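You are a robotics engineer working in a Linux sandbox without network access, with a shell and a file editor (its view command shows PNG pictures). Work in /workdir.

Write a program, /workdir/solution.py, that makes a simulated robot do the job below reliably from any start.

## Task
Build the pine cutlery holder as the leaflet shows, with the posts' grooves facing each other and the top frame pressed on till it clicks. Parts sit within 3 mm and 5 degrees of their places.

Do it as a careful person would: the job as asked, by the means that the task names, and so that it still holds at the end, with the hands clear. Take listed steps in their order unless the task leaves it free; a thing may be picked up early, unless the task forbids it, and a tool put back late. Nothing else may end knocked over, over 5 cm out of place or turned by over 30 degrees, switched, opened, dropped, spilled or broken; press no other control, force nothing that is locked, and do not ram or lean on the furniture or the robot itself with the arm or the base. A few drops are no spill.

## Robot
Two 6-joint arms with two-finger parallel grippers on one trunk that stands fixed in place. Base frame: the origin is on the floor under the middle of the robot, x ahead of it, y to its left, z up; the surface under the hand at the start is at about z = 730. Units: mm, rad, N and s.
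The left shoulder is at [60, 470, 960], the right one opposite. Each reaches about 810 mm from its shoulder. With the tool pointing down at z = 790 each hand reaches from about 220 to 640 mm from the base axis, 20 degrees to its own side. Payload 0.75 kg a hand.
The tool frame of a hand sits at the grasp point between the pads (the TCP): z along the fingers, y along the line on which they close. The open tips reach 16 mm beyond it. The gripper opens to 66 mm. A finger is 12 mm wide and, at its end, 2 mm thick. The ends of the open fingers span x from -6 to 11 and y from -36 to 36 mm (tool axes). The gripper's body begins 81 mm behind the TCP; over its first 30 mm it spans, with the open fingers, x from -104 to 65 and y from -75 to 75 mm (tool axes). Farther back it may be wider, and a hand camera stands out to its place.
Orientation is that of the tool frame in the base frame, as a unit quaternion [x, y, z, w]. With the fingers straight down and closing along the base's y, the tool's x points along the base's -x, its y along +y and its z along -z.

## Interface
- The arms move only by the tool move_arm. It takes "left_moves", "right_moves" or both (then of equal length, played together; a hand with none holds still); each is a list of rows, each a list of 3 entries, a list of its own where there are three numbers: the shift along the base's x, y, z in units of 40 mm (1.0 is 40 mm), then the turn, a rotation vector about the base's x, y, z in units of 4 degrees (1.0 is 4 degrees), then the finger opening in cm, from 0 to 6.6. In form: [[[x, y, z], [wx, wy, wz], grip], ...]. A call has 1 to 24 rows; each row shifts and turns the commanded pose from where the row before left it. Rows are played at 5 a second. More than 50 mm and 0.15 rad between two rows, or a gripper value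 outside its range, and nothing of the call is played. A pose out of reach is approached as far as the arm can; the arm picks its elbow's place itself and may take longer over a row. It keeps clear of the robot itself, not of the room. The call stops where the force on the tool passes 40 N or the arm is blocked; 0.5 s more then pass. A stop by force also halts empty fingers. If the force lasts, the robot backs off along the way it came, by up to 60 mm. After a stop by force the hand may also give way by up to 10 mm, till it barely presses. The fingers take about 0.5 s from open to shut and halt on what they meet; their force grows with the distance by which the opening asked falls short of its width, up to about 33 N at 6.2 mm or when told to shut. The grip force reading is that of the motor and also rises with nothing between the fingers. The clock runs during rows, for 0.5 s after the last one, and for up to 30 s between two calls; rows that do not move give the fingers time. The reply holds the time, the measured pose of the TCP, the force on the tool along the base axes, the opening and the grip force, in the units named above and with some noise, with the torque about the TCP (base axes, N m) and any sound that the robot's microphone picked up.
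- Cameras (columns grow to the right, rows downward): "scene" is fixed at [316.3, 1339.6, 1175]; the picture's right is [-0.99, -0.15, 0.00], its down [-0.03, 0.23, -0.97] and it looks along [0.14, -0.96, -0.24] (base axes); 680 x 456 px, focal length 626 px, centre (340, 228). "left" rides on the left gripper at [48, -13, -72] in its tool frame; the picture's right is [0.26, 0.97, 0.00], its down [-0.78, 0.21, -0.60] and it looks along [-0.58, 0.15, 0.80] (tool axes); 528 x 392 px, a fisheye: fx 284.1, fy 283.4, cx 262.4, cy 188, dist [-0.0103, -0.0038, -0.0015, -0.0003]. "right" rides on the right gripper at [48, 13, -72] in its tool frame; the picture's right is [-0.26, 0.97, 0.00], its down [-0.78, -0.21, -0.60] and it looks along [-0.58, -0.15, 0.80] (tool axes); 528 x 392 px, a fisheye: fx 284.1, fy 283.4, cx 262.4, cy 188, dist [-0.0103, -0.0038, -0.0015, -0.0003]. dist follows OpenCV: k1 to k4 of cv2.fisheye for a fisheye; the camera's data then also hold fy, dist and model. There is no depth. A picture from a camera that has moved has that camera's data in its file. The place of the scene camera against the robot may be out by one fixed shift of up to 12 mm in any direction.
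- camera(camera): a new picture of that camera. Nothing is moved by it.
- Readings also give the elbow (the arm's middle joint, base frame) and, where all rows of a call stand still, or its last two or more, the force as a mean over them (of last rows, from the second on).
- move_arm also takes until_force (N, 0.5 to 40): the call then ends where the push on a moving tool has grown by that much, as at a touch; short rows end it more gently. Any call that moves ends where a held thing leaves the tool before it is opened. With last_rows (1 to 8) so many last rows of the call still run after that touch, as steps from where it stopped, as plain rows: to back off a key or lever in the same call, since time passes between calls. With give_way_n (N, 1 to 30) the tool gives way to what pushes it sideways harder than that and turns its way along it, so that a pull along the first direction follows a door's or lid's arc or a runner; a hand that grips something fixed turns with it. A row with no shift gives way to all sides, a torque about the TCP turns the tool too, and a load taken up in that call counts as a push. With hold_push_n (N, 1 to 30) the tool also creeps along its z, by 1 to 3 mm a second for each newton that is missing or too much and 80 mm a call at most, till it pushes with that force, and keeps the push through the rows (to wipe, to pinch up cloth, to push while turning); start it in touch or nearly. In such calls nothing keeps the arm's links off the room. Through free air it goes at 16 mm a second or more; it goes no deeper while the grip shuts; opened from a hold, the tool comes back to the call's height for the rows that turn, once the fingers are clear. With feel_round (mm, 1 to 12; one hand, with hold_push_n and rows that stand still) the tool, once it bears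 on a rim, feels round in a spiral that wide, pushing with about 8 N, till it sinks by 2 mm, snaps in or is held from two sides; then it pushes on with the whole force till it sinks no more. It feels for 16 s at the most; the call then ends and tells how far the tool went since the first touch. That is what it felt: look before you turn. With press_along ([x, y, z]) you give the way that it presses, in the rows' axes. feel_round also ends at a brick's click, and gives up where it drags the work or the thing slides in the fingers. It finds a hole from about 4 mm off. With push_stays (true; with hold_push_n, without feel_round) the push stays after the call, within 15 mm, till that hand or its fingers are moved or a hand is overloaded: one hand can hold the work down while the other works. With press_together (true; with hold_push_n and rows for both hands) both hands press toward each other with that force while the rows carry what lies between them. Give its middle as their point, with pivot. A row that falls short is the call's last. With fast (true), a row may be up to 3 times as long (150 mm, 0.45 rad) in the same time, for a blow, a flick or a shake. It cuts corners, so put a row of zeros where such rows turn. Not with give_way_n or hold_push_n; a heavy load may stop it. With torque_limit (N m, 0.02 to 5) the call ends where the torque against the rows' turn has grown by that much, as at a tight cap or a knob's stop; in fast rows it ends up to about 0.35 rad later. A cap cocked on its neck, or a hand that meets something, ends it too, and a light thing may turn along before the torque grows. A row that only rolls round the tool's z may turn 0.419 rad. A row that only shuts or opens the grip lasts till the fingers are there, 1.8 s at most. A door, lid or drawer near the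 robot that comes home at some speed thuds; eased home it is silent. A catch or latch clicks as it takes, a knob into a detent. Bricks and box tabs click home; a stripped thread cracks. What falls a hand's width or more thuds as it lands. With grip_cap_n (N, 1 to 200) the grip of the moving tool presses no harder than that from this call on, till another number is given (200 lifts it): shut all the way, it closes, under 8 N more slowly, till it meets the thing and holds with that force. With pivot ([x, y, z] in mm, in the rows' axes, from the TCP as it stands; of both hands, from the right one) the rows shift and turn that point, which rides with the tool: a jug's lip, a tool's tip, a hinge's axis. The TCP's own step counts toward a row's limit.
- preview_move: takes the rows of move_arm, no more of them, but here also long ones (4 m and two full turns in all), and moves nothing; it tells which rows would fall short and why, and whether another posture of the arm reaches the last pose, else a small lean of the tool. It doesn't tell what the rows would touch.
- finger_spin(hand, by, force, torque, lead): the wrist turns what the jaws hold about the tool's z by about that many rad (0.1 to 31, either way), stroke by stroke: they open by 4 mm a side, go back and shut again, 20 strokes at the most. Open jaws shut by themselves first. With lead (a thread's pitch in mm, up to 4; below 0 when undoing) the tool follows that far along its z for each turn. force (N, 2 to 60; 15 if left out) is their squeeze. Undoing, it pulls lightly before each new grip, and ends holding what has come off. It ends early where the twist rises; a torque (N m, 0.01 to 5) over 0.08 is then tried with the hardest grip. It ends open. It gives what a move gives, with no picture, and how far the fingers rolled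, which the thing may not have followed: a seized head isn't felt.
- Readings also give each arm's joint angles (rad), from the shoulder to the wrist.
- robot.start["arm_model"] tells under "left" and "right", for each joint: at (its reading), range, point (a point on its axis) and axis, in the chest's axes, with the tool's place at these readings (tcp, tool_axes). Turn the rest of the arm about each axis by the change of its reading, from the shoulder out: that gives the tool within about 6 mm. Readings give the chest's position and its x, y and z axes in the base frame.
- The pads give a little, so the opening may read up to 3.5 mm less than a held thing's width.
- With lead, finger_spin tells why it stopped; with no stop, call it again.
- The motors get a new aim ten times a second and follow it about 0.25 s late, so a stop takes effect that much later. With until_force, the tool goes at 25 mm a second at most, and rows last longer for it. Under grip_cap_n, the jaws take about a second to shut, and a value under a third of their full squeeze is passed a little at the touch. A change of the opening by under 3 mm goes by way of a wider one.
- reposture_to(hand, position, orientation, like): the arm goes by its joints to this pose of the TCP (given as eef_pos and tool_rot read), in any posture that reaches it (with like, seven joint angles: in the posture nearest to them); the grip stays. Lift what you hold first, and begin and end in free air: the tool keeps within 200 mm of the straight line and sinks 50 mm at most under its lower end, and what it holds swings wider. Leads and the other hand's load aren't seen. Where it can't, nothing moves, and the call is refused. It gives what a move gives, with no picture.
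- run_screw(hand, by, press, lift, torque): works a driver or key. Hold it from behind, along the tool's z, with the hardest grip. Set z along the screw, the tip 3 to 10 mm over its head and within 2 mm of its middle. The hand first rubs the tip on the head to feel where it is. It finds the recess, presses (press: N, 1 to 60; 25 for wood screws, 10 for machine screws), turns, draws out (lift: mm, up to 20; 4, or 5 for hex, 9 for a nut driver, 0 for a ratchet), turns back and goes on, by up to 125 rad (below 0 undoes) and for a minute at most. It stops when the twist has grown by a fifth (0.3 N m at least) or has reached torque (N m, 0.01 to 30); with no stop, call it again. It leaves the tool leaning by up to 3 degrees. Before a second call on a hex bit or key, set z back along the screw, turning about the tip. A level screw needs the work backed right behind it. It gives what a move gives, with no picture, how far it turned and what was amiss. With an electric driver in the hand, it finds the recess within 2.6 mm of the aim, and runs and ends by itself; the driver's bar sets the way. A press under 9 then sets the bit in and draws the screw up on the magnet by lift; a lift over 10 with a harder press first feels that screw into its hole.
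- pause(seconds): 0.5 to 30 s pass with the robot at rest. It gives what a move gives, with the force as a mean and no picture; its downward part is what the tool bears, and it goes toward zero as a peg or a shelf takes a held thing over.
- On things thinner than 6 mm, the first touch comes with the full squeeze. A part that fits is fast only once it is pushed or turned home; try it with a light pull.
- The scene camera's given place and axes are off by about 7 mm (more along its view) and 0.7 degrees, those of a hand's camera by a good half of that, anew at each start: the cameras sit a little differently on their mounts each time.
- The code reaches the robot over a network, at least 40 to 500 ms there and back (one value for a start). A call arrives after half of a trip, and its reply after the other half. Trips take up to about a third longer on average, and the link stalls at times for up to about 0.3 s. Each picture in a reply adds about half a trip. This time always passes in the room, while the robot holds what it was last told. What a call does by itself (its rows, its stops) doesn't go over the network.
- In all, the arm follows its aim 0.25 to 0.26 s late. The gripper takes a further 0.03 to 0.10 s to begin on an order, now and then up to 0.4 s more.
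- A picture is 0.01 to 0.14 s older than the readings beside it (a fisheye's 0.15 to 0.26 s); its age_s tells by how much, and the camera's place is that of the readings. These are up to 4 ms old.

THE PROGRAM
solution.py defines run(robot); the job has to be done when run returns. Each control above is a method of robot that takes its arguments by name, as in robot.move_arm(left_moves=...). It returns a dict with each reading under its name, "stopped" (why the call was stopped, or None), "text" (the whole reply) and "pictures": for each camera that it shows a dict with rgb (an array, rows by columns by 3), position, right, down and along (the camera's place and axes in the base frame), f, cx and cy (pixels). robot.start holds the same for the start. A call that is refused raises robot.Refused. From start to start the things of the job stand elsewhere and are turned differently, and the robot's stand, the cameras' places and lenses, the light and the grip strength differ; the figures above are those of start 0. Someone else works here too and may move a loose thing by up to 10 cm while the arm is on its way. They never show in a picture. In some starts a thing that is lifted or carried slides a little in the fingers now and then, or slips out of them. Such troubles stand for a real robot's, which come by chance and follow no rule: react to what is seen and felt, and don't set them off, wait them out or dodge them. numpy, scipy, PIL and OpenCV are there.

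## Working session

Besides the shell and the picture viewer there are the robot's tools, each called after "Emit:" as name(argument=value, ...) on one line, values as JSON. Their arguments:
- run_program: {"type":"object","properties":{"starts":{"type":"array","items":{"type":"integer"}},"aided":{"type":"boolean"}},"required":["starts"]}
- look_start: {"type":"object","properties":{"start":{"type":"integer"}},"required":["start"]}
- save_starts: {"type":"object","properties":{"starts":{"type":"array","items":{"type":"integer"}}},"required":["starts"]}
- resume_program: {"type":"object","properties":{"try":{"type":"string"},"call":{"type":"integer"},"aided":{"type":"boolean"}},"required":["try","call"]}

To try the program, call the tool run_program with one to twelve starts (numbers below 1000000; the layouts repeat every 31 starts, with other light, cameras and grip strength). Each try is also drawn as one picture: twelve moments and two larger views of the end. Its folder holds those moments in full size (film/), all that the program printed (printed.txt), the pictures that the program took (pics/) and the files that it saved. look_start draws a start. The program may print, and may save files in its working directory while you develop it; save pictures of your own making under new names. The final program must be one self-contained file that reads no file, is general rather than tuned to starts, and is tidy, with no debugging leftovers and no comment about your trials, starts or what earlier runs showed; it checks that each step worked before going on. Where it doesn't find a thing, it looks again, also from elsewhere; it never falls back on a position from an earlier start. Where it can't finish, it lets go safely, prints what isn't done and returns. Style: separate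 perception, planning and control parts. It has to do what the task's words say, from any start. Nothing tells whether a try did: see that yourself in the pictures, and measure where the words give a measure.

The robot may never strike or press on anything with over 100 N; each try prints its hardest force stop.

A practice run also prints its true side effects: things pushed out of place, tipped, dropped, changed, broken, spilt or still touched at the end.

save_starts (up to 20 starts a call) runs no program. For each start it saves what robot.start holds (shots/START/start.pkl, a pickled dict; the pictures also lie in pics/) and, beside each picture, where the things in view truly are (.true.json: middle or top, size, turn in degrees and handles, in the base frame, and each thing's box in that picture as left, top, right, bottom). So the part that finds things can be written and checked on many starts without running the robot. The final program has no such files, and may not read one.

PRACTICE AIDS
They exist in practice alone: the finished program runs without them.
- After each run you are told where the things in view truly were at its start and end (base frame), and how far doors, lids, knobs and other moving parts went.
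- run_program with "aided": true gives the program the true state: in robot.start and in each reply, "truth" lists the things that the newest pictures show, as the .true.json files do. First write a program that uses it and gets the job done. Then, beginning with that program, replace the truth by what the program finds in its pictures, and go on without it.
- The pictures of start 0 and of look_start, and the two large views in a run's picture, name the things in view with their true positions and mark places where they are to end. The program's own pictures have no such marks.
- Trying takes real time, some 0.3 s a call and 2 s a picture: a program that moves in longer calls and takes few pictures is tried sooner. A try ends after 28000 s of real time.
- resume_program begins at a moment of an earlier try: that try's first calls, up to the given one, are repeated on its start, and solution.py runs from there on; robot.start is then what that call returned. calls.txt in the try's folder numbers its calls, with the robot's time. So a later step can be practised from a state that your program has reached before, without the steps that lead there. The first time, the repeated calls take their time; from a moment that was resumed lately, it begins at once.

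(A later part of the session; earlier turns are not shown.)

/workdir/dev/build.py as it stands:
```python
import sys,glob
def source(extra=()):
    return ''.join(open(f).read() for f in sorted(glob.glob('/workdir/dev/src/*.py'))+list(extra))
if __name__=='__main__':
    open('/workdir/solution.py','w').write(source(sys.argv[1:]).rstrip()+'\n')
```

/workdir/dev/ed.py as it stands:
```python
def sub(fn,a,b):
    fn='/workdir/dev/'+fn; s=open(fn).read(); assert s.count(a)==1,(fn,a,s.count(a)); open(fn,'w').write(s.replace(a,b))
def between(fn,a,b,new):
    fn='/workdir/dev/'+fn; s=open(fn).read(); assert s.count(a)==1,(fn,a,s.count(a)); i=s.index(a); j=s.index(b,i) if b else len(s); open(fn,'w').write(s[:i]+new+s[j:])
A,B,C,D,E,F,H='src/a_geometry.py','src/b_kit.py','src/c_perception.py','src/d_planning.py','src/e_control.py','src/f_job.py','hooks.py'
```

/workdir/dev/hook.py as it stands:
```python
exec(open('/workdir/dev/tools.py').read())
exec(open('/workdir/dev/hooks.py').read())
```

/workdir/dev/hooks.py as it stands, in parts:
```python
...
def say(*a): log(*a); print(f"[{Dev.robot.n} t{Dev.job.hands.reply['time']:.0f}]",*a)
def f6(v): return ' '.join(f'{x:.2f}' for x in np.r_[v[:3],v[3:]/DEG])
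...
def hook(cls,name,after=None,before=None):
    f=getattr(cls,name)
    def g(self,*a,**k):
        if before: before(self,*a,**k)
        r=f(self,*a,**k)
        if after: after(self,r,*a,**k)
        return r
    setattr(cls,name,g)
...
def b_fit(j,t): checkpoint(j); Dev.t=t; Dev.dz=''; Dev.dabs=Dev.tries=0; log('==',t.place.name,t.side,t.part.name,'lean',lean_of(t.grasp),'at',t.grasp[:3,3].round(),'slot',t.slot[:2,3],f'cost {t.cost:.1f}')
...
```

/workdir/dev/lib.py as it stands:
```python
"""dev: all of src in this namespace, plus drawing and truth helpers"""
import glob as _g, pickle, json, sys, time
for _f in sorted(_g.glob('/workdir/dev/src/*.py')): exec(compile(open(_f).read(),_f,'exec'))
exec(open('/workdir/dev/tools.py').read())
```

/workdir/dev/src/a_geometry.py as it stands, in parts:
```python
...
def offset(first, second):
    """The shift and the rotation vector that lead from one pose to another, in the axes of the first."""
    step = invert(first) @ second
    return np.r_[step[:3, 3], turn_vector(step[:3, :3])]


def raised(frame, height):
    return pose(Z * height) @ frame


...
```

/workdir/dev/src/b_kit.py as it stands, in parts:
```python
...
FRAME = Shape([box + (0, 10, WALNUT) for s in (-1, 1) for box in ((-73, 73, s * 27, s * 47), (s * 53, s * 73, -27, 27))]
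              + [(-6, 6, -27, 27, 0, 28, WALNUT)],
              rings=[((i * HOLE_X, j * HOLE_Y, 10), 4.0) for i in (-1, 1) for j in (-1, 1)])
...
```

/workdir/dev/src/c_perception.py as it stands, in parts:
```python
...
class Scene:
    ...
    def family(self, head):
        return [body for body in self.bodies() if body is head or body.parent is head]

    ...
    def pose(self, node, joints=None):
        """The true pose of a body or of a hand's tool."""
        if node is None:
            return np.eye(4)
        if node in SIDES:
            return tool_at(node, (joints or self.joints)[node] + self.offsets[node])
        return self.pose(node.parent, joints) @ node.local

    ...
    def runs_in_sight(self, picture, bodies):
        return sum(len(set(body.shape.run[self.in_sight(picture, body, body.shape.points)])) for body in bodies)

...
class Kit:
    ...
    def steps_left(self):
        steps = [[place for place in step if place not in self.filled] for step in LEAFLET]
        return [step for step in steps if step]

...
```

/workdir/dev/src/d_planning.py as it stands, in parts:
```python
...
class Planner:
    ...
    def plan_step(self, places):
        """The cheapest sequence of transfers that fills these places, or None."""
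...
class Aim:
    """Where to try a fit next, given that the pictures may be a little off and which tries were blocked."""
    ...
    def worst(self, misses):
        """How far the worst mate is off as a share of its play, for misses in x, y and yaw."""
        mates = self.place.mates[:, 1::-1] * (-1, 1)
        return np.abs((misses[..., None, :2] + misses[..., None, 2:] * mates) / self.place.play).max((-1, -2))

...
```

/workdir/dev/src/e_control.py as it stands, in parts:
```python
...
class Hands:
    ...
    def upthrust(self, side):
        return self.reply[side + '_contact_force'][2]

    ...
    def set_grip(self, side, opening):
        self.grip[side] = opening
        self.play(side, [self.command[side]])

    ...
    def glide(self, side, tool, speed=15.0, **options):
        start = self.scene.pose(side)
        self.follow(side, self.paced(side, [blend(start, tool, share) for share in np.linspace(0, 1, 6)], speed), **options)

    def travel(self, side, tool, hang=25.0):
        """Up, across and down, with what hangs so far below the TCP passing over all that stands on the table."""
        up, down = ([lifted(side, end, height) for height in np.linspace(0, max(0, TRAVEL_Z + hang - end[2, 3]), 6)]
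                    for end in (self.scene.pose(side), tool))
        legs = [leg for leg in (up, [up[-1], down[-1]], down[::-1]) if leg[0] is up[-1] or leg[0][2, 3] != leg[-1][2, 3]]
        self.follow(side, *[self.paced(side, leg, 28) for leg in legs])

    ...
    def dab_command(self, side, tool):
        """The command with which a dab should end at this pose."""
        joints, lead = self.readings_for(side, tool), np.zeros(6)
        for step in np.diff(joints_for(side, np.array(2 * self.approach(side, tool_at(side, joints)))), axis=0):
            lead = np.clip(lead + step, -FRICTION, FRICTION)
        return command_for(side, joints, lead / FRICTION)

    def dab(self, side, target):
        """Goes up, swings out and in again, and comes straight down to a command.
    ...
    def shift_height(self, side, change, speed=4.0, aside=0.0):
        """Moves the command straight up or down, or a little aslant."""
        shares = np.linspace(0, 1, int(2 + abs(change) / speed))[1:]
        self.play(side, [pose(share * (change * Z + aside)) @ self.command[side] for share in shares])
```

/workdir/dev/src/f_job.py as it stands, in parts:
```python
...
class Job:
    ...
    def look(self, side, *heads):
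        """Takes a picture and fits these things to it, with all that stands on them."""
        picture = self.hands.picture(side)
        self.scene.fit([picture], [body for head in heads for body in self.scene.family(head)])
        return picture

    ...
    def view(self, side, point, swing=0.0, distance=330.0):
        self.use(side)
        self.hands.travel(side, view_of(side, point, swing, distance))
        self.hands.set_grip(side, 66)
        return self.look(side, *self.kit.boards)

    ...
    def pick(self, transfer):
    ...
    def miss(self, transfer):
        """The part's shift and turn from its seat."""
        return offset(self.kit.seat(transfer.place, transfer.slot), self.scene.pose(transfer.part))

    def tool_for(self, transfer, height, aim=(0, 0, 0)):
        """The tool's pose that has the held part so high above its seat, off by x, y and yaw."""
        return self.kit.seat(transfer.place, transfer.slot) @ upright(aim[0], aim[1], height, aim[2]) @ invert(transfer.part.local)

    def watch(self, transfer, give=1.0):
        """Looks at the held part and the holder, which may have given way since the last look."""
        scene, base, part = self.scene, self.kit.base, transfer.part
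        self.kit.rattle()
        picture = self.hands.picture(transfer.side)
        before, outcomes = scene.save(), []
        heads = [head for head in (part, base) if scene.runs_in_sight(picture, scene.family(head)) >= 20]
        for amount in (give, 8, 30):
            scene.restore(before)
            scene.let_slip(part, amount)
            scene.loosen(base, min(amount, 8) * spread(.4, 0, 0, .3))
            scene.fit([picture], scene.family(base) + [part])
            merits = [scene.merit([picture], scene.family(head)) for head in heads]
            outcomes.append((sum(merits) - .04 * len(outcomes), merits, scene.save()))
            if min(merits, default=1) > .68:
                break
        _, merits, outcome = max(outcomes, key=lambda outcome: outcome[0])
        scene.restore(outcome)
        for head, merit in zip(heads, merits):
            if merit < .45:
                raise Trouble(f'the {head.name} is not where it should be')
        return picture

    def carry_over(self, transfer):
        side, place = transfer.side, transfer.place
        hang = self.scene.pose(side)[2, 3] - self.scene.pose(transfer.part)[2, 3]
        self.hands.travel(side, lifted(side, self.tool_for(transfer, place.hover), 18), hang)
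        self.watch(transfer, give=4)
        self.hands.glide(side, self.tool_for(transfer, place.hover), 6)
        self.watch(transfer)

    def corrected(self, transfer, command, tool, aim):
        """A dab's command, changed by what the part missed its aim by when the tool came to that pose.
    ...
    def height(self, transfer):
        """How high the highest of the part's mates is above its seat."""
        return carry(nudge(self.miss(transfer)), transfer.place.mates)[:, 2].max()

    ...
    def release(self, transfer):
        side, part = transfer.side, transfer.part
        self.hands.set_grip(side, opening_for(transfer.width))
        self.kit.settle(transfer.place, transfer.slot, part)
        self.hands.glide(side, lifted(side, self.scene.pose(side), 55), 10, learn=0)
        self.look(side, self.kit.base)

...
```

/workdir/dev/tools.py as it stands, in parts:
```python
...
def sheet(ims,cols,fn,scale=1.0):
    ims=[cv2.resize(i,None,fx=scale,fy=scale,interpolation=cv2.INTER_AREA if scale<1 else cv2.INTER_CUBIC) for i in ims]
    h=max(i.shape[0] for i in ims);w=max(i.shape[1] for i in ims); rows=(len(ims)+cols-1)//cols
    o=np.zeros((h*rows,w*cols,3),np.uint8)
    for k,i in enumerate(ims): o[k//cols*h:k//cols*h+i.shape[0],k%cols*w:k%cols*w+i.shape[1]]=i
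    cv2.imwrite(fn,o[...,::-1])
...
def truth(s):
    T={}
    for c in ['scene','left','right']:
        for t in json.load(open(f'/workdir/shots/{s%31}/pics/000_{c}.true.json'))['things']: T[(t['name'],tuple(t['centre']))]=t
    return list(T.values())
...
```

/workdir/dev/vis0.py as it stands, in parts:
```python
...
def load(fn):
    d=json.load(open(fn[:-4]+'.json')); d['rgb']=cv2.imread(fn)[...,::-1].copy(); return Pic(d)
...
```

```bash
cd /workdir/dev; python - <<'EOF'
from ed import *
sub(F,"""        heads = [head for head in (part, base) if scene.runs_in_sight(picture, scene.family(head)) >= 20]
""","""        shaded = part.shape is FRAME and self.height(transfer) < 25
        heads = [head for head in (part, base)[:2 - shaded] if scene.runs_in_sight(picture, scene.family(head)) >= 20]
""")
EOF
cat > x7.py <<'EOF'
exec(open('/workdir/dev/hook.py').read())
def experiment(j):
    t=j.planner.plan_step(j.kit.steps_left()[0])[0]; b_fit(j,t); H=j.hands; s=t.side
    j.pick(t); j.carry_over(t); aim=Aim(t.place)
    c=H.dab_command(s,j.tool_for(t,t.place.hover))
    for k in range(8):
        H.dab(s,c); j.watch(t); m=j.miss(t)
        if aim.worst(m[[0,1,5]])<.6: break
        c=j.corrected(t,raised(c,.6*(14-m[2])),j.scene.pose(s),aim.point)
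    for k in range(16):
        H.shift_height(s,-2); j.watch(t); say(f'h {j.height(t):.1f}',f6(j.miss(t)),H.reply[s+'_contact_force'],H.reply[s+'_eef_pos'])
        if H.upthrust(s)>22: break
    H.shift_height(s,10)
    j.release(t)
    top=j.scene.pose(j.kit.base)@t.slot
    j.view(s,top[:3,3],0,260); p=j.look(s,j.kit.base); say('seen',f6(offset(t.slot,t.part.local)))
    H.set_grip(s,0); tool=top@t.grasp@pose((0,0,-21))
    H.travel(s,raised(tool,20)); H.glide(s,raised(tool,6),6); j.look(s,j.kit.base)
    for k in range(16):
        H.shift_height(s,-2); say(H.reply[s+'_contact_force'],H.reply[s+'_eef_pos'],f6(offset(tool,j.scene.pose(s))))
        if H.upthrust(s)>33 or H.clicks: break
    H.shift_height(s,50,8); H.set_grip(s,66)
    j.view(s,top[:3,3],0,260); p=j.look(s,j.kit.base); say('seen',f6(offset(t.slot,t.part.local)))
EOF
cd ..; python dev/build.py dev/x7.py; grep -n " 56[56]\.[0-9] s" runs/022_start20/calls.txt; echo /workdir/runs/022_start20/cp366.pkl > dev/resume.txt
```

```text
362:362 565.6 s move_arm
363:363 565.8 s camera
```

Emit:
resume_program(try="022_start20", call=362)

```text
start 20: the program ran to its end; ended at 666 s after 86 calls; force stops 0; side effects: none; picture: runs/023_start20/film.png
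truly, at the start (base frame, mm): pine base middle [365.0, 34.0, 740.0], turned 172.0 degrees; corner post middle [283.0, 457.0, 793.0], turned -18.0 degrees; corner post middle [263.0, 395.0, 793.0], turned -108.0 degrees; corner post middle [243.0, 332.0, 793.0], turned 162.0 degrees; corner post middle [222.0, 269.0, 793.0], turned -18.0 degrees; wide panel middle [331.0, 337.0, 782.0], turned 72.0 degrees; wide panel middle [412.0, 311.0, 782.0], turned 72.0 degrees; narrow panel middle [223.0, -128.0, 782.0], turned -91.0 degrees; narrow panel middle [308.0, -130.0, 782.0], turned -91.0 degrees; narrow panel middle [393.0, -131.0, 782.0], turned -91.0 degrees; top frame middle [275.0, -299.0, 752.0], turned 166.0 degrees; post board middle [333.0, 336.0, 743.0], turned -108.0 degrees; panel board middle [307.0, -205.0, 743.0], turned -91.0 degrees; silver sachet middle [537.0, 98.0, 733.0]; cutlery holder leaflet middle [708.0, 269.0, 863.0], turned -89.0 degrees; cup middle [564.0, -67.0, 767.0], turned -86.0 degrees
truly, at the end (base frame, mm): pine base middle [279.0, 50.0, 740.0], turned 173.0 degrees; corner post middle [222.0, 94.0, 791.0], turned -97.0 degrees; corner post middle [345.0, 80.0, 791.0], turned 173.0 degrees; corner post middle [336.0, 6.0, 791.0], turned 84.0 degrees; corner post middle [213.0, 21.0, 791.0], turned -7.0 degrees; wide panel middle [283.0, 85.0, 794.0], turned 173.0 degrees; wide panel middle [274.0, 16.0, 794.0], turned -7.0 degrees; narrow panel middle [340.0, 42.0, 794.0], turned -96.0 degrees; narrow panel middle [217.0, 57.0, 794.0], turned -97.0 degrees; narrow panel middle [278.0, 50.0, 794.0], turned -97.0 degrees; top frame middle [279.0, 50.0, 852.0], turned 173.0 degrees; panel board middle [307.0, -205.0, 743.0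], turned -91.0 degrees; post board middle [333.0, 336.0, 743.0], turned -108.0 degrees; cup middle [564.0, -67.0, 767.0], turned -86.0 degrees; silver sachet middle [537.0, 98.0, 733.0]; saucer middle [563.0, -50.0, 741.0], turned -90.0 degrees
truly, parts that move: kettle lid turns from 0 (shut) to 82 (open) degrees: -0 at the start, -0 to -0 on the way, -0 at the end; kettle switch turns from 0 (shut) to 14 (open) degrees: 0 at the start, 0 to 0 on the way, 0 at the end
78.6, 47.8, 864.7]
[398 t612] h 1.3 0.19 0.33 1.05 -0.13 0.11 0.07 [2.2, 2.8, 3.5] [278.2, 47.5, 862.0]
[399 t612]    !  ['heard: snap']
[400 t613] h 0.1 -0.16 0.24 -0.23 0.03 0.29 0.06 [3.0, 4.4, 5.2] [278.7, 47.4, 860.8]
[402 t615] h 0.1 -0.16 0.23 -0.29 0.13 0.25 0.04 [-0.5, -2.8, 5.0] [278.8, 47.4, 860.8]
[404 t616] h -0.2 -0.31 0.33 -0.44 0.11 0.14 0.07 [3.9, 4.4, 9.4] [278.8, 47.5, 860.7]
[406 t617] h -0.2 -0.31 0.30 -0.43 0.15 0.12 0.10 [3.5, 4.1, 12.3] [278.8, 47.5, 860.7]
[408 t619] h -0.3 -0.33 0.25 -0.48 0.20 0.09 0.12 [1.3, -1.0, 11.7] [278.9, 47.6, 860.7]
[410 t620] h -0.3 -0.22 0.20 -0.58 0.15 0.13 0.07 [1.6, 0.5, 14.3] [278.9, 47.7, 860.7]
[412 t621] h -0.1 -0.13 -0.17 -0.50 0.30 0.16 -0.01 [0.5, -0.1, 15.5] [279.2, 48.1, 860.8]
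[414 t623] h -0.6 -0.22 -0.26 -0.94 0.38 0.13 0.06 [0.2, -0.3, 16.8] [279.2, 48.6, 859.9]
[416 t624] h -0.5 -0.25 0.19 -0.76 0.32 0.01 0.16 [0.5, -0.7, 17.4] [279.3, 48.9, 859.3]
[418 t626] h -0.5 -0.18 0.23 -0.70 0.24 0.05 0.08 [-0.6, -4.3, 17.7] [279.4, 49.0, 859.3]
[426 t636] seen -0.29 0.68 0.21 -0.38 -0.22 -0.01
[431 t645] [2.2, 5.5, 0.9] [281.2, 47.1, 884.7] 1.26 -0.33 -2.47 0.32 0.18 -0.06
[432 t646] [1.7, 2.0, 0.4] [281.3, 47.8, 884.7] 0.55 -0.34 -2.47 0.30 0.02 -0.06
[433 t646] [3.3, 5.9, 2.3] [281.7, 48.9, 884.1] -0.59 -0.60 -1.88 0.36 -0.23 -0.06
[434 t647] [5.5, 9.7, 7.0] [281.6, 48.4, 883.5] -0.09 -0.56 -1.28 0.43 -0.32 -0.07
[435 t648] [5.2, 9.2, 8.1] [281.6, 48.3, 883.5] 0.01 -0.58 -1.29 0.41 -0.48 -0.07
[436 t649] [-1.0, -3.4, 5.4] [281.6, 48.4, 883.5] -0.09 -0.56 -1.29 0.41 -0.48 -0.07
[437 t650] [3.6, 6.7, 11.5] [281.6, 48.4, 883.5] -0.09 -0.56 -1.29 0.41 -0.48 -0.07
[438 t651] [2.4, 5.3, 13.0] [281.7, 48.5, 883.5] -0.21 -0.65 -1.29 0.55 -0.66 -0.15
[439 t652] [-1.6, -2.6, 12.0] [281.7, 48.6, 883.5] -0.30 -0.64 -1.29 0.55 -0.66 -0.15
[440 t652] [2.1, 3.0, 15.1] [281.6, 49.2, 883.4] -0.89 -0.46 -1.20 0.53 -0.83 -0.07
[441 t653] [1.4, 1.9, 15.5] [281.6, 49.2, 883.4] -0.89 -0.46 -1.20 0.67 -1.01 -0.07
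[442 t654] [0.9, 1.0, 17.8] [281.7, 49.6, 883.5] -1.30 -0.51 -1.30 0.57 -1.24 -0.07
[443 t655] [-1.1, -3.9, 16.8] [281.8, 49.7, 883.5] -1.42 -0.59 -1.31 0.71 -1.42 -0.07
[444 t656] [-0.1, -0.5, 19.8] [282.2, 50.1, 883.7] -1.86 -0.94 -1.51 0.69 -1.58 -0.07
[445 t657] [0.7, -1.0, 19.5] [282.3, 50.4, 883.8] -2.17 -1.00 -1.62 0.76 -1.67 -0.07
[446 t658] [-0.4, -2.3, 21.1] [282.3, 50.4, 883.8] -2.18 -1.00 -1.62 0.90 -1.85 -0.08
[452 t665] seen -0.18 0.77 0.40 -0.41 -0.20 -0.05
[452 t665] end, real 118s cpu 8s
```

```bash
cd /workdir; head -32 runs/023_start20/detail.txt | cut -c1-200 | tail -26; ls runs/023_start20/film
```

```text
[378 t590]   carry_over  h 32.1 seen -2.40 -1.33 32.09 -0.01 -0.04 0.04 | read -2.9 -0.9 33.4 | held -1.08 0.12 -0.88 -0.12 0.20 -0.33 | F [2. 6. 1.] 0.71 0.57
[380 t594]   carry_over  h 12.9 seen 0.46 0.06 12.76 -0.06 0.06 0.01 | read 0.6 -0.3 13.1 | held -1.06 0.13 -0.77 -0.06 0.12 -0.31 | F [ 1.  2. -1.] 0.76 0.32
[381 t597]   dab 0.50 -0.32 15.56 -0.06 0.06 0.33
[382 t597]   experiment  h 15.5 seen 0.72 -0.41 15.37 -0.07 0.09 0.22 | read 0.5 -0.3 15.6 | held -1.05 0.15 -0.77 -0.05 0.11 -0.30 | F [2. 3. 2.] 0.75 0.37
[383 t601]   dab 0.17 -1.18 14.57 -0.32 0.15 0.23
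[384 t601]   experiment  h 15.0 seen 0.22 -0.87 14.59 -0.36 0.17 0.23 | read 0.2 -1.2 14.6 | held -1.04 0.16 -0.76 -0.04 0.06 -0.28 | F [1. 0. 2.] 0.73 0.40
[385 t604]   dab -0.22 0.75 14.88 -0.18 0.02 0.07
[386 t604]   experiment  h 15.3 seen -0.31 0.52 15.04 -0.20 0.08 0.21 | read -0.2 0.7 14.9 | held -1.02 0.18 -0.73 -0.02 0.06 -0.27 | F [0. 0. 2.] 0.74 0.32
[388 t605]   experiment dz -2.0 h 13.4 seen -0.00 0.91 13.21 -0.17 0.09 0.04 | read -0.1 0.6 13.4 | held -1.02 0.18 -0.73 -0.01 0.08 -0.26 | F [1. 0. 2.] 0.76 0.43
[388 t605] h 13.4 -0.00 0.91 13.21 -0.17 0.09 0.04 [0.8, 0.5, 2.1] [278.7, 46.9, 873.8]
[390 t606]   experiment dz -2.0 h 11.3 seen -0.07 0.74 11.03 -0.17 0.11 0.11 | read -0.0 1.0 11.0 | held -1.02 0.19 -0.74 -0.00 0.09 -0.25 | F [0. 1. 2.] 0.76 0.41
[390 t606] h 11.3 -0.07 0.74 11.03 -0.17 0.11 0.11 [0.4, 1.1, 1.9] [278.7, 46.8, 871.6]
[392 t608]   experiment dz -2.0 h 8.4 seen -0.04 0.42 8.12 -0.17 0.11 0.04 | read -0.0 0.5 8.2 | held -1.02 0.20 -0.74 0.01 0.09 -0.24 | F [2. 1. 2.] 0.79 0.39
[392 t608] h 8.4 -0.04 0.42 8.12 -0.17 0.11 0.04 [1.5, 1.4, 1.7] [278.7, 47.0, 868.8]
[394 t609]   experiment dz -2.0 h 6.6 seen 0.13 -0.01 6.15 -0.30 0.24 -0.02 | read 0.1 -0.1 6.4 | held -1.02 0.20 -0.73 0.01 0.10 -0.23 | F [1. 1. 3.] 0.76 0.48
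[394 t609] h 6.6 0.13 -0.01 6.15 -0.30 0.24 -0.02 [0.8, 0.6, 2.8] [278.6, 47.5, 867.1]
[396 t611]   experiment dz -2.0 h 4.0 seen -0.01 -0.06 3.78 -0.12 0.10 0.10 | read 0.2 -0.2 3.8 | held -1.03 0.21 -0.73 0.02 0.10 -0.22 | F [ 1. -0.  2.] 0.74 0.37
[396 t611] h 4.0 -0.01 -0.06 3.78 -0.12 0.10 0.10 [1.4, -0.2, 1.9] [278.6, 47.8, 864.7]
[398 t612]   experiment dz -2.0 h 1.3 seen 0.19 0.33 1.05 -0.13 0.11 0.07 | read 0.4 0.3 1.1 | held -1.03 0.21 -0.75 0.02 0.09 -0.21 | F [2. 3. 4.] 0.78 0.42
[398 t612] h 1.3 0.19 0.33 1.05 -0.13 0.11 0.07 [2.2, 2.8, 3.5] [278.2, 47.5, 862.0]
[399 t612]    !  ['heard: snap']
[400 t613]   experiment dz -2.0 h 0.1 seen -0.16 0.24 -0.23 0.03 0.29 0.06 | read -0.4 0.3 -0.1 | held -1.07 0.21 -0.74 -0.03 0.34 -0.20 | F [3. 4. 5.] 0.75 0.37
[400 t613] h 0.1 -0.16 0.24 -0.23 0.03 0.29 0.06 [3.0, 4.4, 5.2] [278.7, 47.4, 860.8]
[402 t615]   experiment dz -2.0 h 0.1 seen -0.16 0.23 -0.29 0.13 0.25 0.04 | read -0.3 0.2 -0.2 | held -1.09 0.22 -0.73 -0.07 0.43 -0.19 | F [-0. -3.  5.] 0.73 0.33
[402 t615] h 0.1 -0.16 0.23 -0.29 0.13 0.25 0.04 [-0.5, -2.8, 5.0] [278.8, 47.4, 860.8]
[404 t616]   experiment dz -2.0 h -0.2 seen -0.31 0.33 -0.44 0.11 0.14 0.07 | read -0.1 0.1 -0.4 | held -1.10 0.21 -0.72 -0.10 0.48 -0.18 | F [4. 4. 9.] 0.71 0.29
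00_359s.png
01_378s.png
02_399s.png
03_422s.png
04_444s.png
05_470s.png
06_523s.png
07_552s.png
08_581s.png
09_612s.png
10_645s.png
11_666s.png
```

View /workdir/runs/023_start20/film.png

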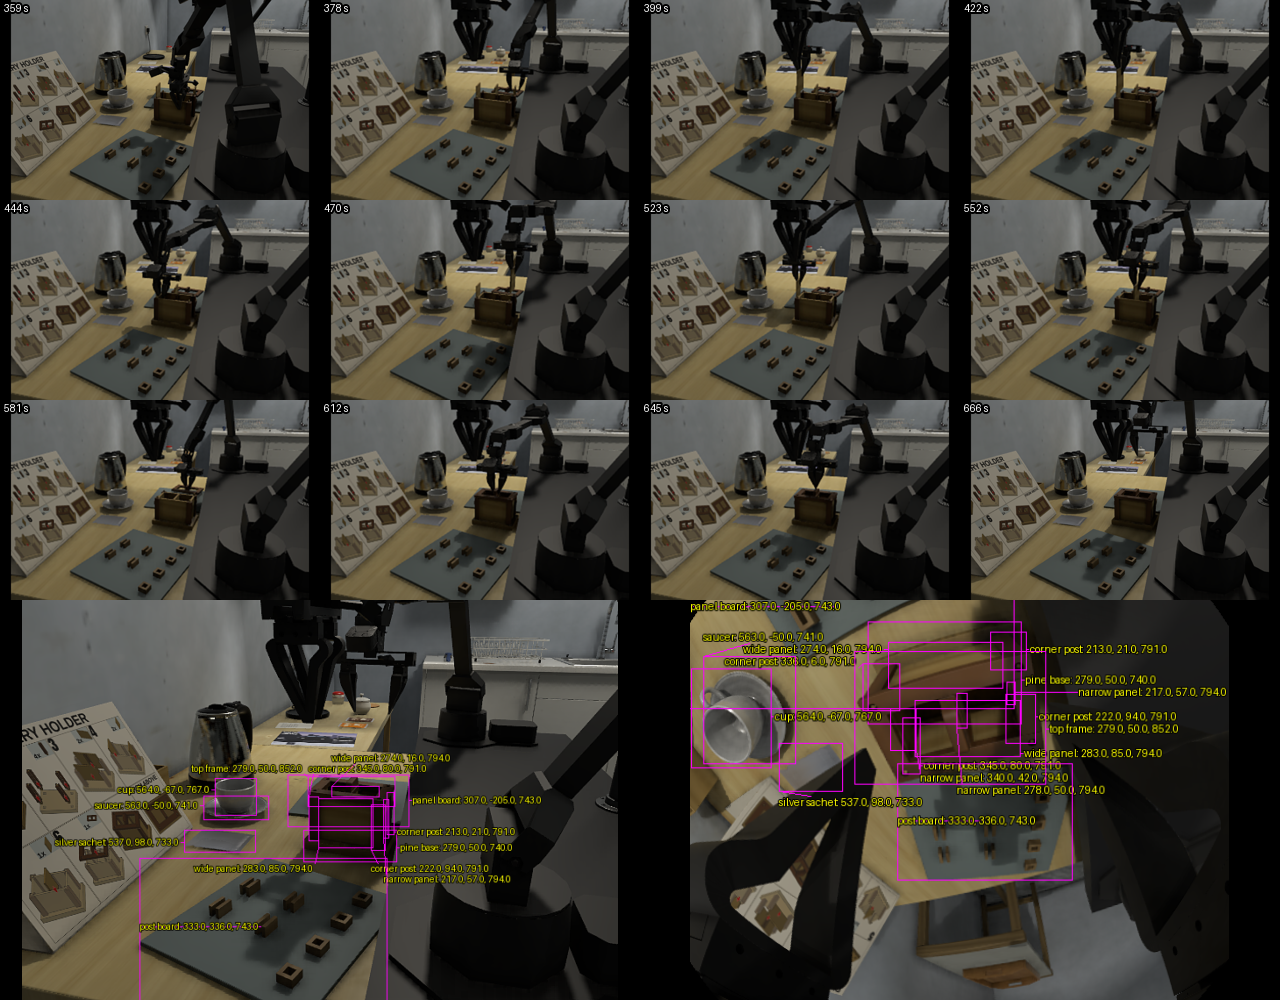

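```bash
cd /workdir; for s in 11 12 3; do echo "== $s"; cut -c1-200 runs/015_start$s/detail.txt 2>/dev/null | head -30 || true; cut -c1-200 runs/015_start$s/printed.txt | head -30; ls runs/015_start$s; done; cd dev; python -c "
from lib import *
for s in (11,12,3):
    print(s,[(t['name'],t['centre'],t['yaw']) for t in truth(s) if t['name'] in ('pine base','top frame','panel board','post board')])"
```

```text
== 11
[3 t3] locate post board False
[6 t10] locate post board True 313.71 290.98 730.04 -0.01 0.03 -90.16 post board:50/0.76/0.98
[7 t10] locate panel board True 225.78 -241.04 729.99 -0.00 -0.02 -96.10 panel board:47/0.66/0.85
[10 t17] look view ov0 post board:36/1.00/1.00 panel board:55/0.58/0.90
[10 t17] locate base True 384.19 21.30 729.64 -0.02 0.02 128.60 base:127/0.69/0.91
[14 t28] look view ov0 post board:31/0.94/0.95 panel board:63/0.51/0.62
[14 t28] locate top frame True 357.51 -312.00 736.43 -0.22 -0.54 68.13 top frame:182/0.87/0.84
[14 t28] base [381.  18.] 128 cost 2.3 push left 0 at [ 42. -55.] -> [354. -11.] 148
[16 t35] shut 0.2 23.4
[24 t54] look view ov0 post board:21/0.81/1.00 panel board:46/0.35/0.83
[24 t54] locate base True 379.73 17.85 729.28 0.06 -0.01 128.10 base:123/0.68/0.97
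[24 t54] base [380.  18.] 128 cost 2.3 push left 0 at [ 42. -55.] -> [353. -12.] 148
[25 t56] shut 0.1 23.4
[32 t71] look view ov0 post board:21/0.76/1.00 panel board:46/0.28/0.83
[32 t71] locate base True 352.94 -8.23 729.06 0.03 -0.01 146.64 base:128/0.74/0.95
[32 t71] base [353.  -8.] 147 cost 1.4 push right 10 at [-80. -20.] -> [277.  25.] 166
[34 t78] shut 0.1 23.4
[42 t99] look view ov1 post board:69/0.93/0.99 panel board:24/0.79/1.00
[42 t99] locate base True 289.04 30.51 729.19 -0.04 -0.08 158.46 base:126/0.91/0.97
[42 t99] base [289.  31.] 158 cost 0.2
[42 t99] == corner post left part 4 lean 5 slot [-62.  37.] cost 0.1
[47 t112] look pick ov1 post board:26/0.96/1.00
[49 t115] look pick ov1 post board:19/1.00/1.00
[50 t117] shut 16.7 29.8
[52 t119] look pick ov1 part 4:83/0.78/0.80
[56 t128]   carry_over seen 8.04 -9.49 45.43 -1.24 -0.72 0.98 | read 0.5 -1.9 39.6 | held 1.52 0.66 1.63 0.16 0.81 -1.25 | F [ 2. -4.  1.] part 4:83/0.86/0.79 base:50/0.82/1.00
[58 t130]   carry_over seen -1.43 0.43 16.33 0.37 -0.03 0.37 | read -1.2 1.6 16.3 | held 1.54 0.77 1.65 0.14 0.77 -1.14 | F [-0.  1. -0.] part 4:83/0.87/0.87 base:56/0.79/0.99
[60 t133]   enter seen -2.59 -5.06 22.02 -1.03 0.22 -0.45 | read -2.0 -4.9 21.2 | held 1.56 0.77 1.63 0.17 0.76 -1.08 | F [-1.  0.  2.] part 4:83/0.83/0.86 base:58/0.74/0.99
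[62 t135]   enter seen 0.23 0.59 11.91 -0.08 0.58 0.13 | read 0.3 0.1 12.4 | held 1.61 0.74 1.68 0.12 0.73 -1.03 | F [-1. -2.  3.] part 4:81/0.85/0.92 base:44/0.84/0.99
[64 t137]   enter seen -0.08 -0.10 7.26 0.05 0.42 0.08 | read 0.5 0.2 7.6 | held 1.66 0.69 1.71 0.08 0.68 -1.04 | F [ 0. -2.  3.] part 4:80/0.84/0.91 base:44/0.86/0.99
[14 t28] base [381.  18.] 128 cost 2.3 push left 0 at [ 42. -55.] -> [354. -11.] 148
[24 t54] base [380.  18.] 128 cost 2.3 push left 0 at [ 42. -55.] -> [353. -12.] 148
[32 t71] base [353.  -8.] 147 cost 1.4 push right 10 at [-80. -20.] -> [277.  25.] 166
[42 t99] base [289.  31.] 158 cost 0.2
[70 t143] corner post l 5 dabs 2 final 2.82 3.67 0.40 1.44 -1.24 0.16 part 4:103/0.36/0.87
[99 t184] corner post l 0 dabs 2 final 6.08 -3.62 -0.21 -1.21 -0.19 1.04 part 3:142/0.35/0.79
[113 t210] Traceback (most recent call last):
  File "<string>", line 65, in run
  File "solution.py", line 1451, in build
    self.fit_part(self.planner.plan_step(self.kit.steps_left()[0])[0])
    ~~~~~~~~~~~~~^^^^^^^^^^^^^^^^^^^^^^^^^^^^^^^^^^^^^^^^^^^^^^^^^^^^^
  File "<string>", line 14, in g
  File "solution.py", line 1442, in fit_part
    self.carry_over(transfer)
    ~~~~~~~~~~~~~~~^^^^^^^^^^
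  File "solution.py", line 1390, in carry_over
    self.watch(transfer)
    ~~~~~~~~~~^^^^^^^^^^
  File "<string>", line 14, in g
  File "solution.py", line 1382, in watch
    raise Trouble(f'the {body.name} is not where it should be')
<run_path>.Trouble: the base is not where it should be

[113 t210] end, real 190s cpu 13s
calls.txt
cp42.pkl
cp70.pkl
cp99.pkl
detail.txt
film
film.png
log.pkl
ov00.jpg
ov01.jpg
ov02.jpg
ov03.jpg
pics
printed.txt
solution.py
== 12
[3 t3] locate post board True 407.37 344.63 730.02 0.00 0.02 -96.21 post board:73/1.00/1.00
[4 t3] locate panel board True 275.03 -203.52 729.99 -0.00 -0.02 -83.99 panel board:39/0.54/0.88
[8 t13] look view ov0 post board:38/1.00/1.00 panel board:50/0.28/0.52
[8 t13] locate base True 386.58 84.88 729.29 0.00 -0.04 171.06 base:146/0.89/0.94
[12 t24] look view ov0 post board:29/0.48/0.79 panel board:51/0.24/0.61
[12 t24] locate top frame True 413.92 -311.43 739.88 -0.33 -0.37 70.51 top frame:201/0.86/0.80
[12 t24] base [386.  85.] 171 cost 3.8 push left 10 at [-80.  20.] -> [308. 111.] 152
[14 t31] shut 0.0 14.7
[24 t58] look view ov0 post board:31/0.81/0.97 panel board:44/0.41/0.96
[24 t58] locate base True 311.71 107.49 729.52 -0.04 0.01 154.41 base:147/0.87/0.90
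[24 t58] base [312. 107.] 154 cost 3.2 push left -10 at [ -0. -55.] -> [273.  26.] 154
[25 t60] shut 0.0 15.3
[32 t78] look view ov0 post board:36/1.00/1.00 panel board:56/0.52/0.73
[32 t78] locate base True 274.76 31.68 729.64 0.00 -0.00 153.62 base:143/0.69/0.79
[32 t78] base [275.  32.] 154 cost 0.1
[32 t78] == corner post left part 4 lean 0 slot [-62.  37.] cost 0.1
[34 t82] look pick ov0 post board:28/1.00/1.00
[36 t85] look pick ov1 post board:22/0.91/1.00
[37 t87] shut 17.2 20.0
[39 t89] look pick ov1 part 4:76/0.89/0.83
[42 t97]   carry_over seen 1.43 -0.54 38.06 -0.17 -0.56 0.09 | read 0.4 -0.1 38.0 | held 0.08 0.05 -0.49 0.76 0.64 -0.63 | F [-2.  2.  0.] part 4:77/0.92/0.85 base:51/0.84/0.99
[44 t100]   carry_over seen -0.60 0.49 19.45 -0.02 0.05 0.30 | read -0.9 1.0 19.3 | held 0.16 -0.08 -0.47 0.67 0.59 -0.55 | F [-2.  5.  1.] part 4:76/0.89/0.84 base:50/0.80/0.97
[46 t102]   enter seen -4.01 -4.77 21.25 -0.76 0.61 -0.61 | read -3.6 -4.6 21.1 | held 0.16 0.01 -0.51 0.74 0.58 -0.49 | F [-0.  0.  3.] part 4:77/0.92/0.86 base:52/0.87/0.95
[48 t105]   enter seen 1.05 -1.23 11.32 -0.33 -0.23 0.11 | read 0.9 -1.1 11.3 | held 0.18 -0.11 -0.46 0.62 0.56 -0.48 | F [ 0. -1.  2.] part 4:75/0.92/0.88 base:48/0.88/0.96
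[50 t107]   enter seen 0.28 -1.12 10.31 -0.01 -0.05 0.18 | read 0.3 -1.5 10.2 | held 0.29 0.29 -0.40 0.95 0.51 -0.37 | F [-1.  0.  5.] part 4:77/0.87/0.85 base:48/0.83/0.97
[52 t110] Traceback (most recent call last):
  File "<string>", line 65, in run
  File "solution.py", line 1451, in build
    self.fit_part(self.planner.plan_step(self.kit.steps_left()[0])[0])
    ~~~~~~~~~~~~~^^^^^^^^^^^^^^^^^^^^^^^^^^^^^^^^^^^^^^^^^^^^^^^^^^^^^
[12 t24] base [386.  85.] 171 cost 3.8 push left 10 at [-80.  20.] -> [308. 111.] 152
[24 t58] base [312. 107.] 154 cost 3.2 push left -10 at [ -0. -55.] -> [273.  26.] 154
[32 t78] base [275.  32.] 154 cost 0.1
[52 t110] Traceback (most recent call last):
  File "<string>", line 65, in run
  File "solution.py", line 1451, in build
    self.fit_part(self.planner.plan_step(self.kit.steps_left()[0])[0])
    ~~~~~~~~~~~~~^^^^^^^^^^^^^^^^^^^^^^^^^^^^^^^^^^^^^^^^^^^^^^^^^^^^^
  File "<string>", line 14, in g
  File "solution.py", line 1443, in fit_part
    self.enter(transfer)
    ~~~~~~~~~~^^^^^^^^^^
  File "solution.py", line 1412, in enter
    self.watch(transfer)
    ~~~~~~~~~~^^^^^^^^^^
  File "<string>", line 14, in g
  File "solution.py", line 1382, in watch
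    raise Trouble(f'the {body.name} is not where it should be')
<run_path>.Trouble: the base is not where it should be

[52 t110] end, real 83s cpu 7s
calls.txt
cp32.pkl
detail.txt
film
film.png
log.pkl
ov00.jpg
ov01.jpg
pics
printed.txt
solution.py
== 3
[3 t3] locate post board True 406.77 301.34 730.02 -0.01 0.01 -89.06 post board:54/0.93/0.98
[4 t3] locate panel board True 271.63 -213.36 730.00 -0.01 -0.02 -99.88 panel board:40/0.68/0.99
[8 t14] look view ov0 post board:42/1.00/0.98 panel board:43/0.60/1.00
[8 t14] locate base True 457.21 25.74 729.96 0.02 -0.04 90.43 base:123/0.85/0.97
[12 t25] look view ov0 post board:39/0.95/0.96 panel board:66/0.50/0.77
[12 t25] locate top frame False
[15 t30] look view ov0 post board:95/0.89/0.92 panel board:79/0.53/0.76
[15 t30] locate top frame False
[18 t37] look view ov0 post board:0/0.00/0.00 panel board:53/0.34/0.65
[18 t37] locate top frame False
[23 t50] look view ov0 post board:0/0.00/0.00 panel board:45/0.51/0.76
[23 t50] locate top frame False
[23 t50] Traceback (most recent call last):
  File "<string>", line 65, in run
  File "solution.py", line 1448, in build
    self.survey()
    ~~~~~~~~~~~^^
  File "solution.py", line 1321, in survey
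    self.search(self.kit.frame, carry(self.scene.pose(self.kit.boards[1]), np.array([80, 20, BOARD_THICKNESS])), 120, HALF_ROUND, tilt=2.5)
    ~~~~~~~~~~~^^^^^^^^^^^^^^^^^^^^^^^^^^^^^^^^^^^^^^^^^^^^^^^^^^^^^^^^^^^^^^^^^^^^^^^^^^^^^^^^^^^^^^^^^^^^^^^^^^^^^^^^^^^^^^^^^^^^^^^^^^^^
  File "solution.py", line 1303, in search
    raise Trouble(f'the {body.name} was not found')
<run_path>.Trouble: the top frame was not found

[23 t50] end, real 37s cpu 6s
[23 t50] Traceback (most recent call last):
  File "<string>", line 65, in run
  File "solution.py", line 1448, in build
    self.survey()
    ~~~~~~~~~~~^^
  File "solution.py", line 1321, in survey
    self.search(self.kit.frame, carry(self.scene.pose(self.kit.boards[1]), np.array([80, 20, BOARD_THICKNESS])), 120, HALF_ROUND, tilt=2.5)
    ~~~~~~~~~~~^^^^^^^^^^^^^^^^^^^^^^^^^^^^^^^^^^^^^^^^^^^^^^^^^^^^^^^^^^^^^^^^^^^^^^^^^^^^^^^^^^^^^^^^^^^^^^^^^^^^^^^^^^^^^^^^^^^^^^^^^^^^
  File "solution.py", line 1303, in search
    raise Trouble(f'the {body.name} was not found')
<run_path>.Trouble: the top frame was not found

[23 t50] end, real 37s cpu 6s
calls.txt
detail.txt
film
film.png
log.pkl
ov00.jpg
pics
printed.txt
solution.py
11 [('pine base', [379.0, 22.0, 740.0], 129.0), ('top frame', [359.0, -309.0, 752.0], -111.0), ('panel board', [300.0, -243.0, 743.0], -93.0), ('post board', [309.0, 289.0, 743.0], -90.0)]
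12 [('pine base', [386.0, 93.0, 740.0], 173.0), ('top frame', [416.0, -304.0, 752.0], 71.0), ('panel board', [365.0, -200.0, 743.0], -85.0), ('post board', [401.0, 364.0, 743.0], -86.0)]
3 [('pine base', [457.0, 28.0, 740.0], -89.0), ('top frame', [446.0, -329.0, 752.0], 109.0), ('panel board', [355.0, -230.0, 743.0], -98.0), ('post board', [408.0, 306.0, 743.0], -86.0)]
```

```bash
cd /workdir/dev; cat >> tools.py <<'EOF'
def pictures_of(run):
    """[(n, side, data, reply)] for the camera calls of a logged run"""
    import glob
    from PIL import Image
    log=pickle.load(open(f'/workdir/runs/{run}/log.pkl','rb')); fs=[f for f in sorted(glob.glob(f'/workdir/runs/{run}/pics/*.png'),key=lambda f:int(f.split('/')[-1].split('_')[0])) if not f.split('/')[-1].startswith('000')]
    out=[]; reply=None; k=0; n=0
    for name,a,o in log:
        if name=='camera':
            if k>=len(fs): break
            d=json.load(open(fs[k][:-3]+'json')); d['rgb']=np.array(Image.open(fs[k]).convert('RGB')); d['file']=fs[k]; k+=1; out.append((n,a['camera'],d,reply))
        else: reply=o
        n+=name!='start'
    return out
EOF
python - <<'EOF'
from lib import *
for r in ['015_start11','015_start12','015_start3','015_start20','016_start0','016_start1','014_start2']:
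    ps=pictures_of(r); print(r,len(ps),[(n,s,d['file'][-13:]) for n,s,d,o in ps[:4]])
print({k:v for k,v in ps[0][2].items() if k!='rgb'})
ims=[]
for r in ['015_start11','015_start12','015_start3']:
    ps=pictures_of(r); ims+=[(255*(d['rgb']/255)**.7).astype(np.uint8) for n,s,d,o in ps[:4]]
sheet(ims,4,'../view/a.png',.9)
EOF
```

```text
015_start11 35 [(2, 'left', '/003_left.png'), (5, 'left', '/007_left.png'), (6, 'right', '008_right.png'), (9, 'left', '/012_left.png')]
015_start12 15 [(2, 'left', '/003_left.png'), (3, 'right', '004_right.png'), (7, 'left', '/009_left.png'), (11, 'right', '015_right.png')]
015_start3 7 [(2, 'left', '/003_left.png'), (3, 'right', '004_right.png'), (7, 'left', '/010_left.png'), (11, 'right', '015_right.png')]
015_start20 75 [(2, 'left', '/003_left.png'), (3, 'right', '004_right.png'), (7, 'left', '/009_left.png'), (11, 'right', '015_right.png')]Traceback (most recent call last):
  File "<stdin>", line 3, in <module>
  File "<string>", line 87, in pictures_of
FileNotFoundError: [Errno 2] No such file or directory: '/workdir/runs/016_start0/log.pkl'
```

View /workdir/view/a.png

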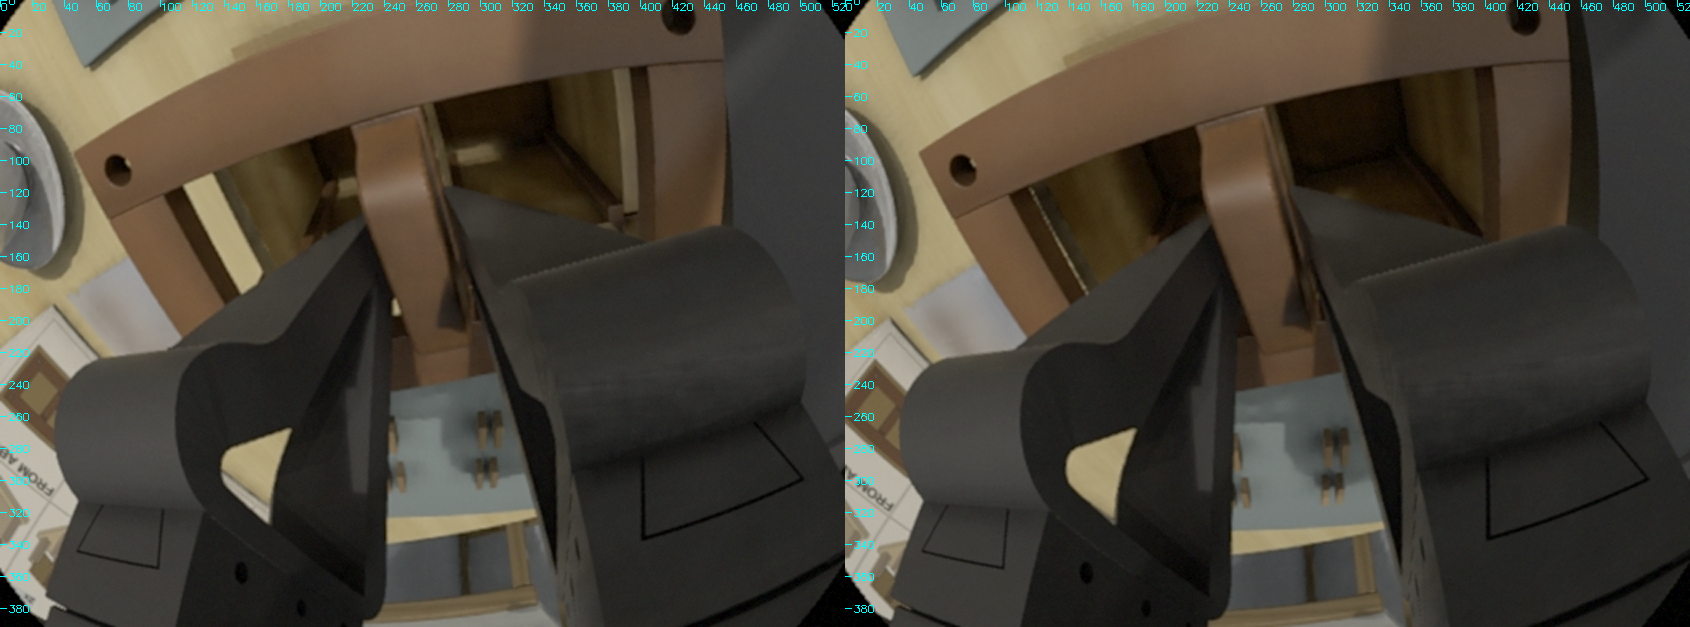

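```bash
cd /workdir/dev; python - <<'EOF'
from lib import *
ims=[]
for r in ['015_start11','015_start12','015_start3']:
    ps=pictures_of(r); ims+=[(255*(d['rgb']/255)**.7).astype(np.uint8) for n,s,d,o in ps[:4]]
print({k:v for k,v in ps[0][2].items() if k!='rgb'})
sheet(ims,4,'../view/a.png',.8)
EOF
```

```text
{'position': [253.5, 313.4, 1152.3], 'right': [-0.2596, 0.9657, 0.0029], 'down': [0.7758, 0.2068, 0.5962], 'along': [0.5751, 0.157, -0.8029], 'f': 284.1, 'cx': 262.4, 'cy': 188.0, 'fy': 283.4, 'dist': [-0.0103, -0.0038, -0.0015, -0.0003], 'model': 'fisheye', 'age_s': 0.234, 'file': '/workdir/runs/015_start3/pics/003_left.png'}
```

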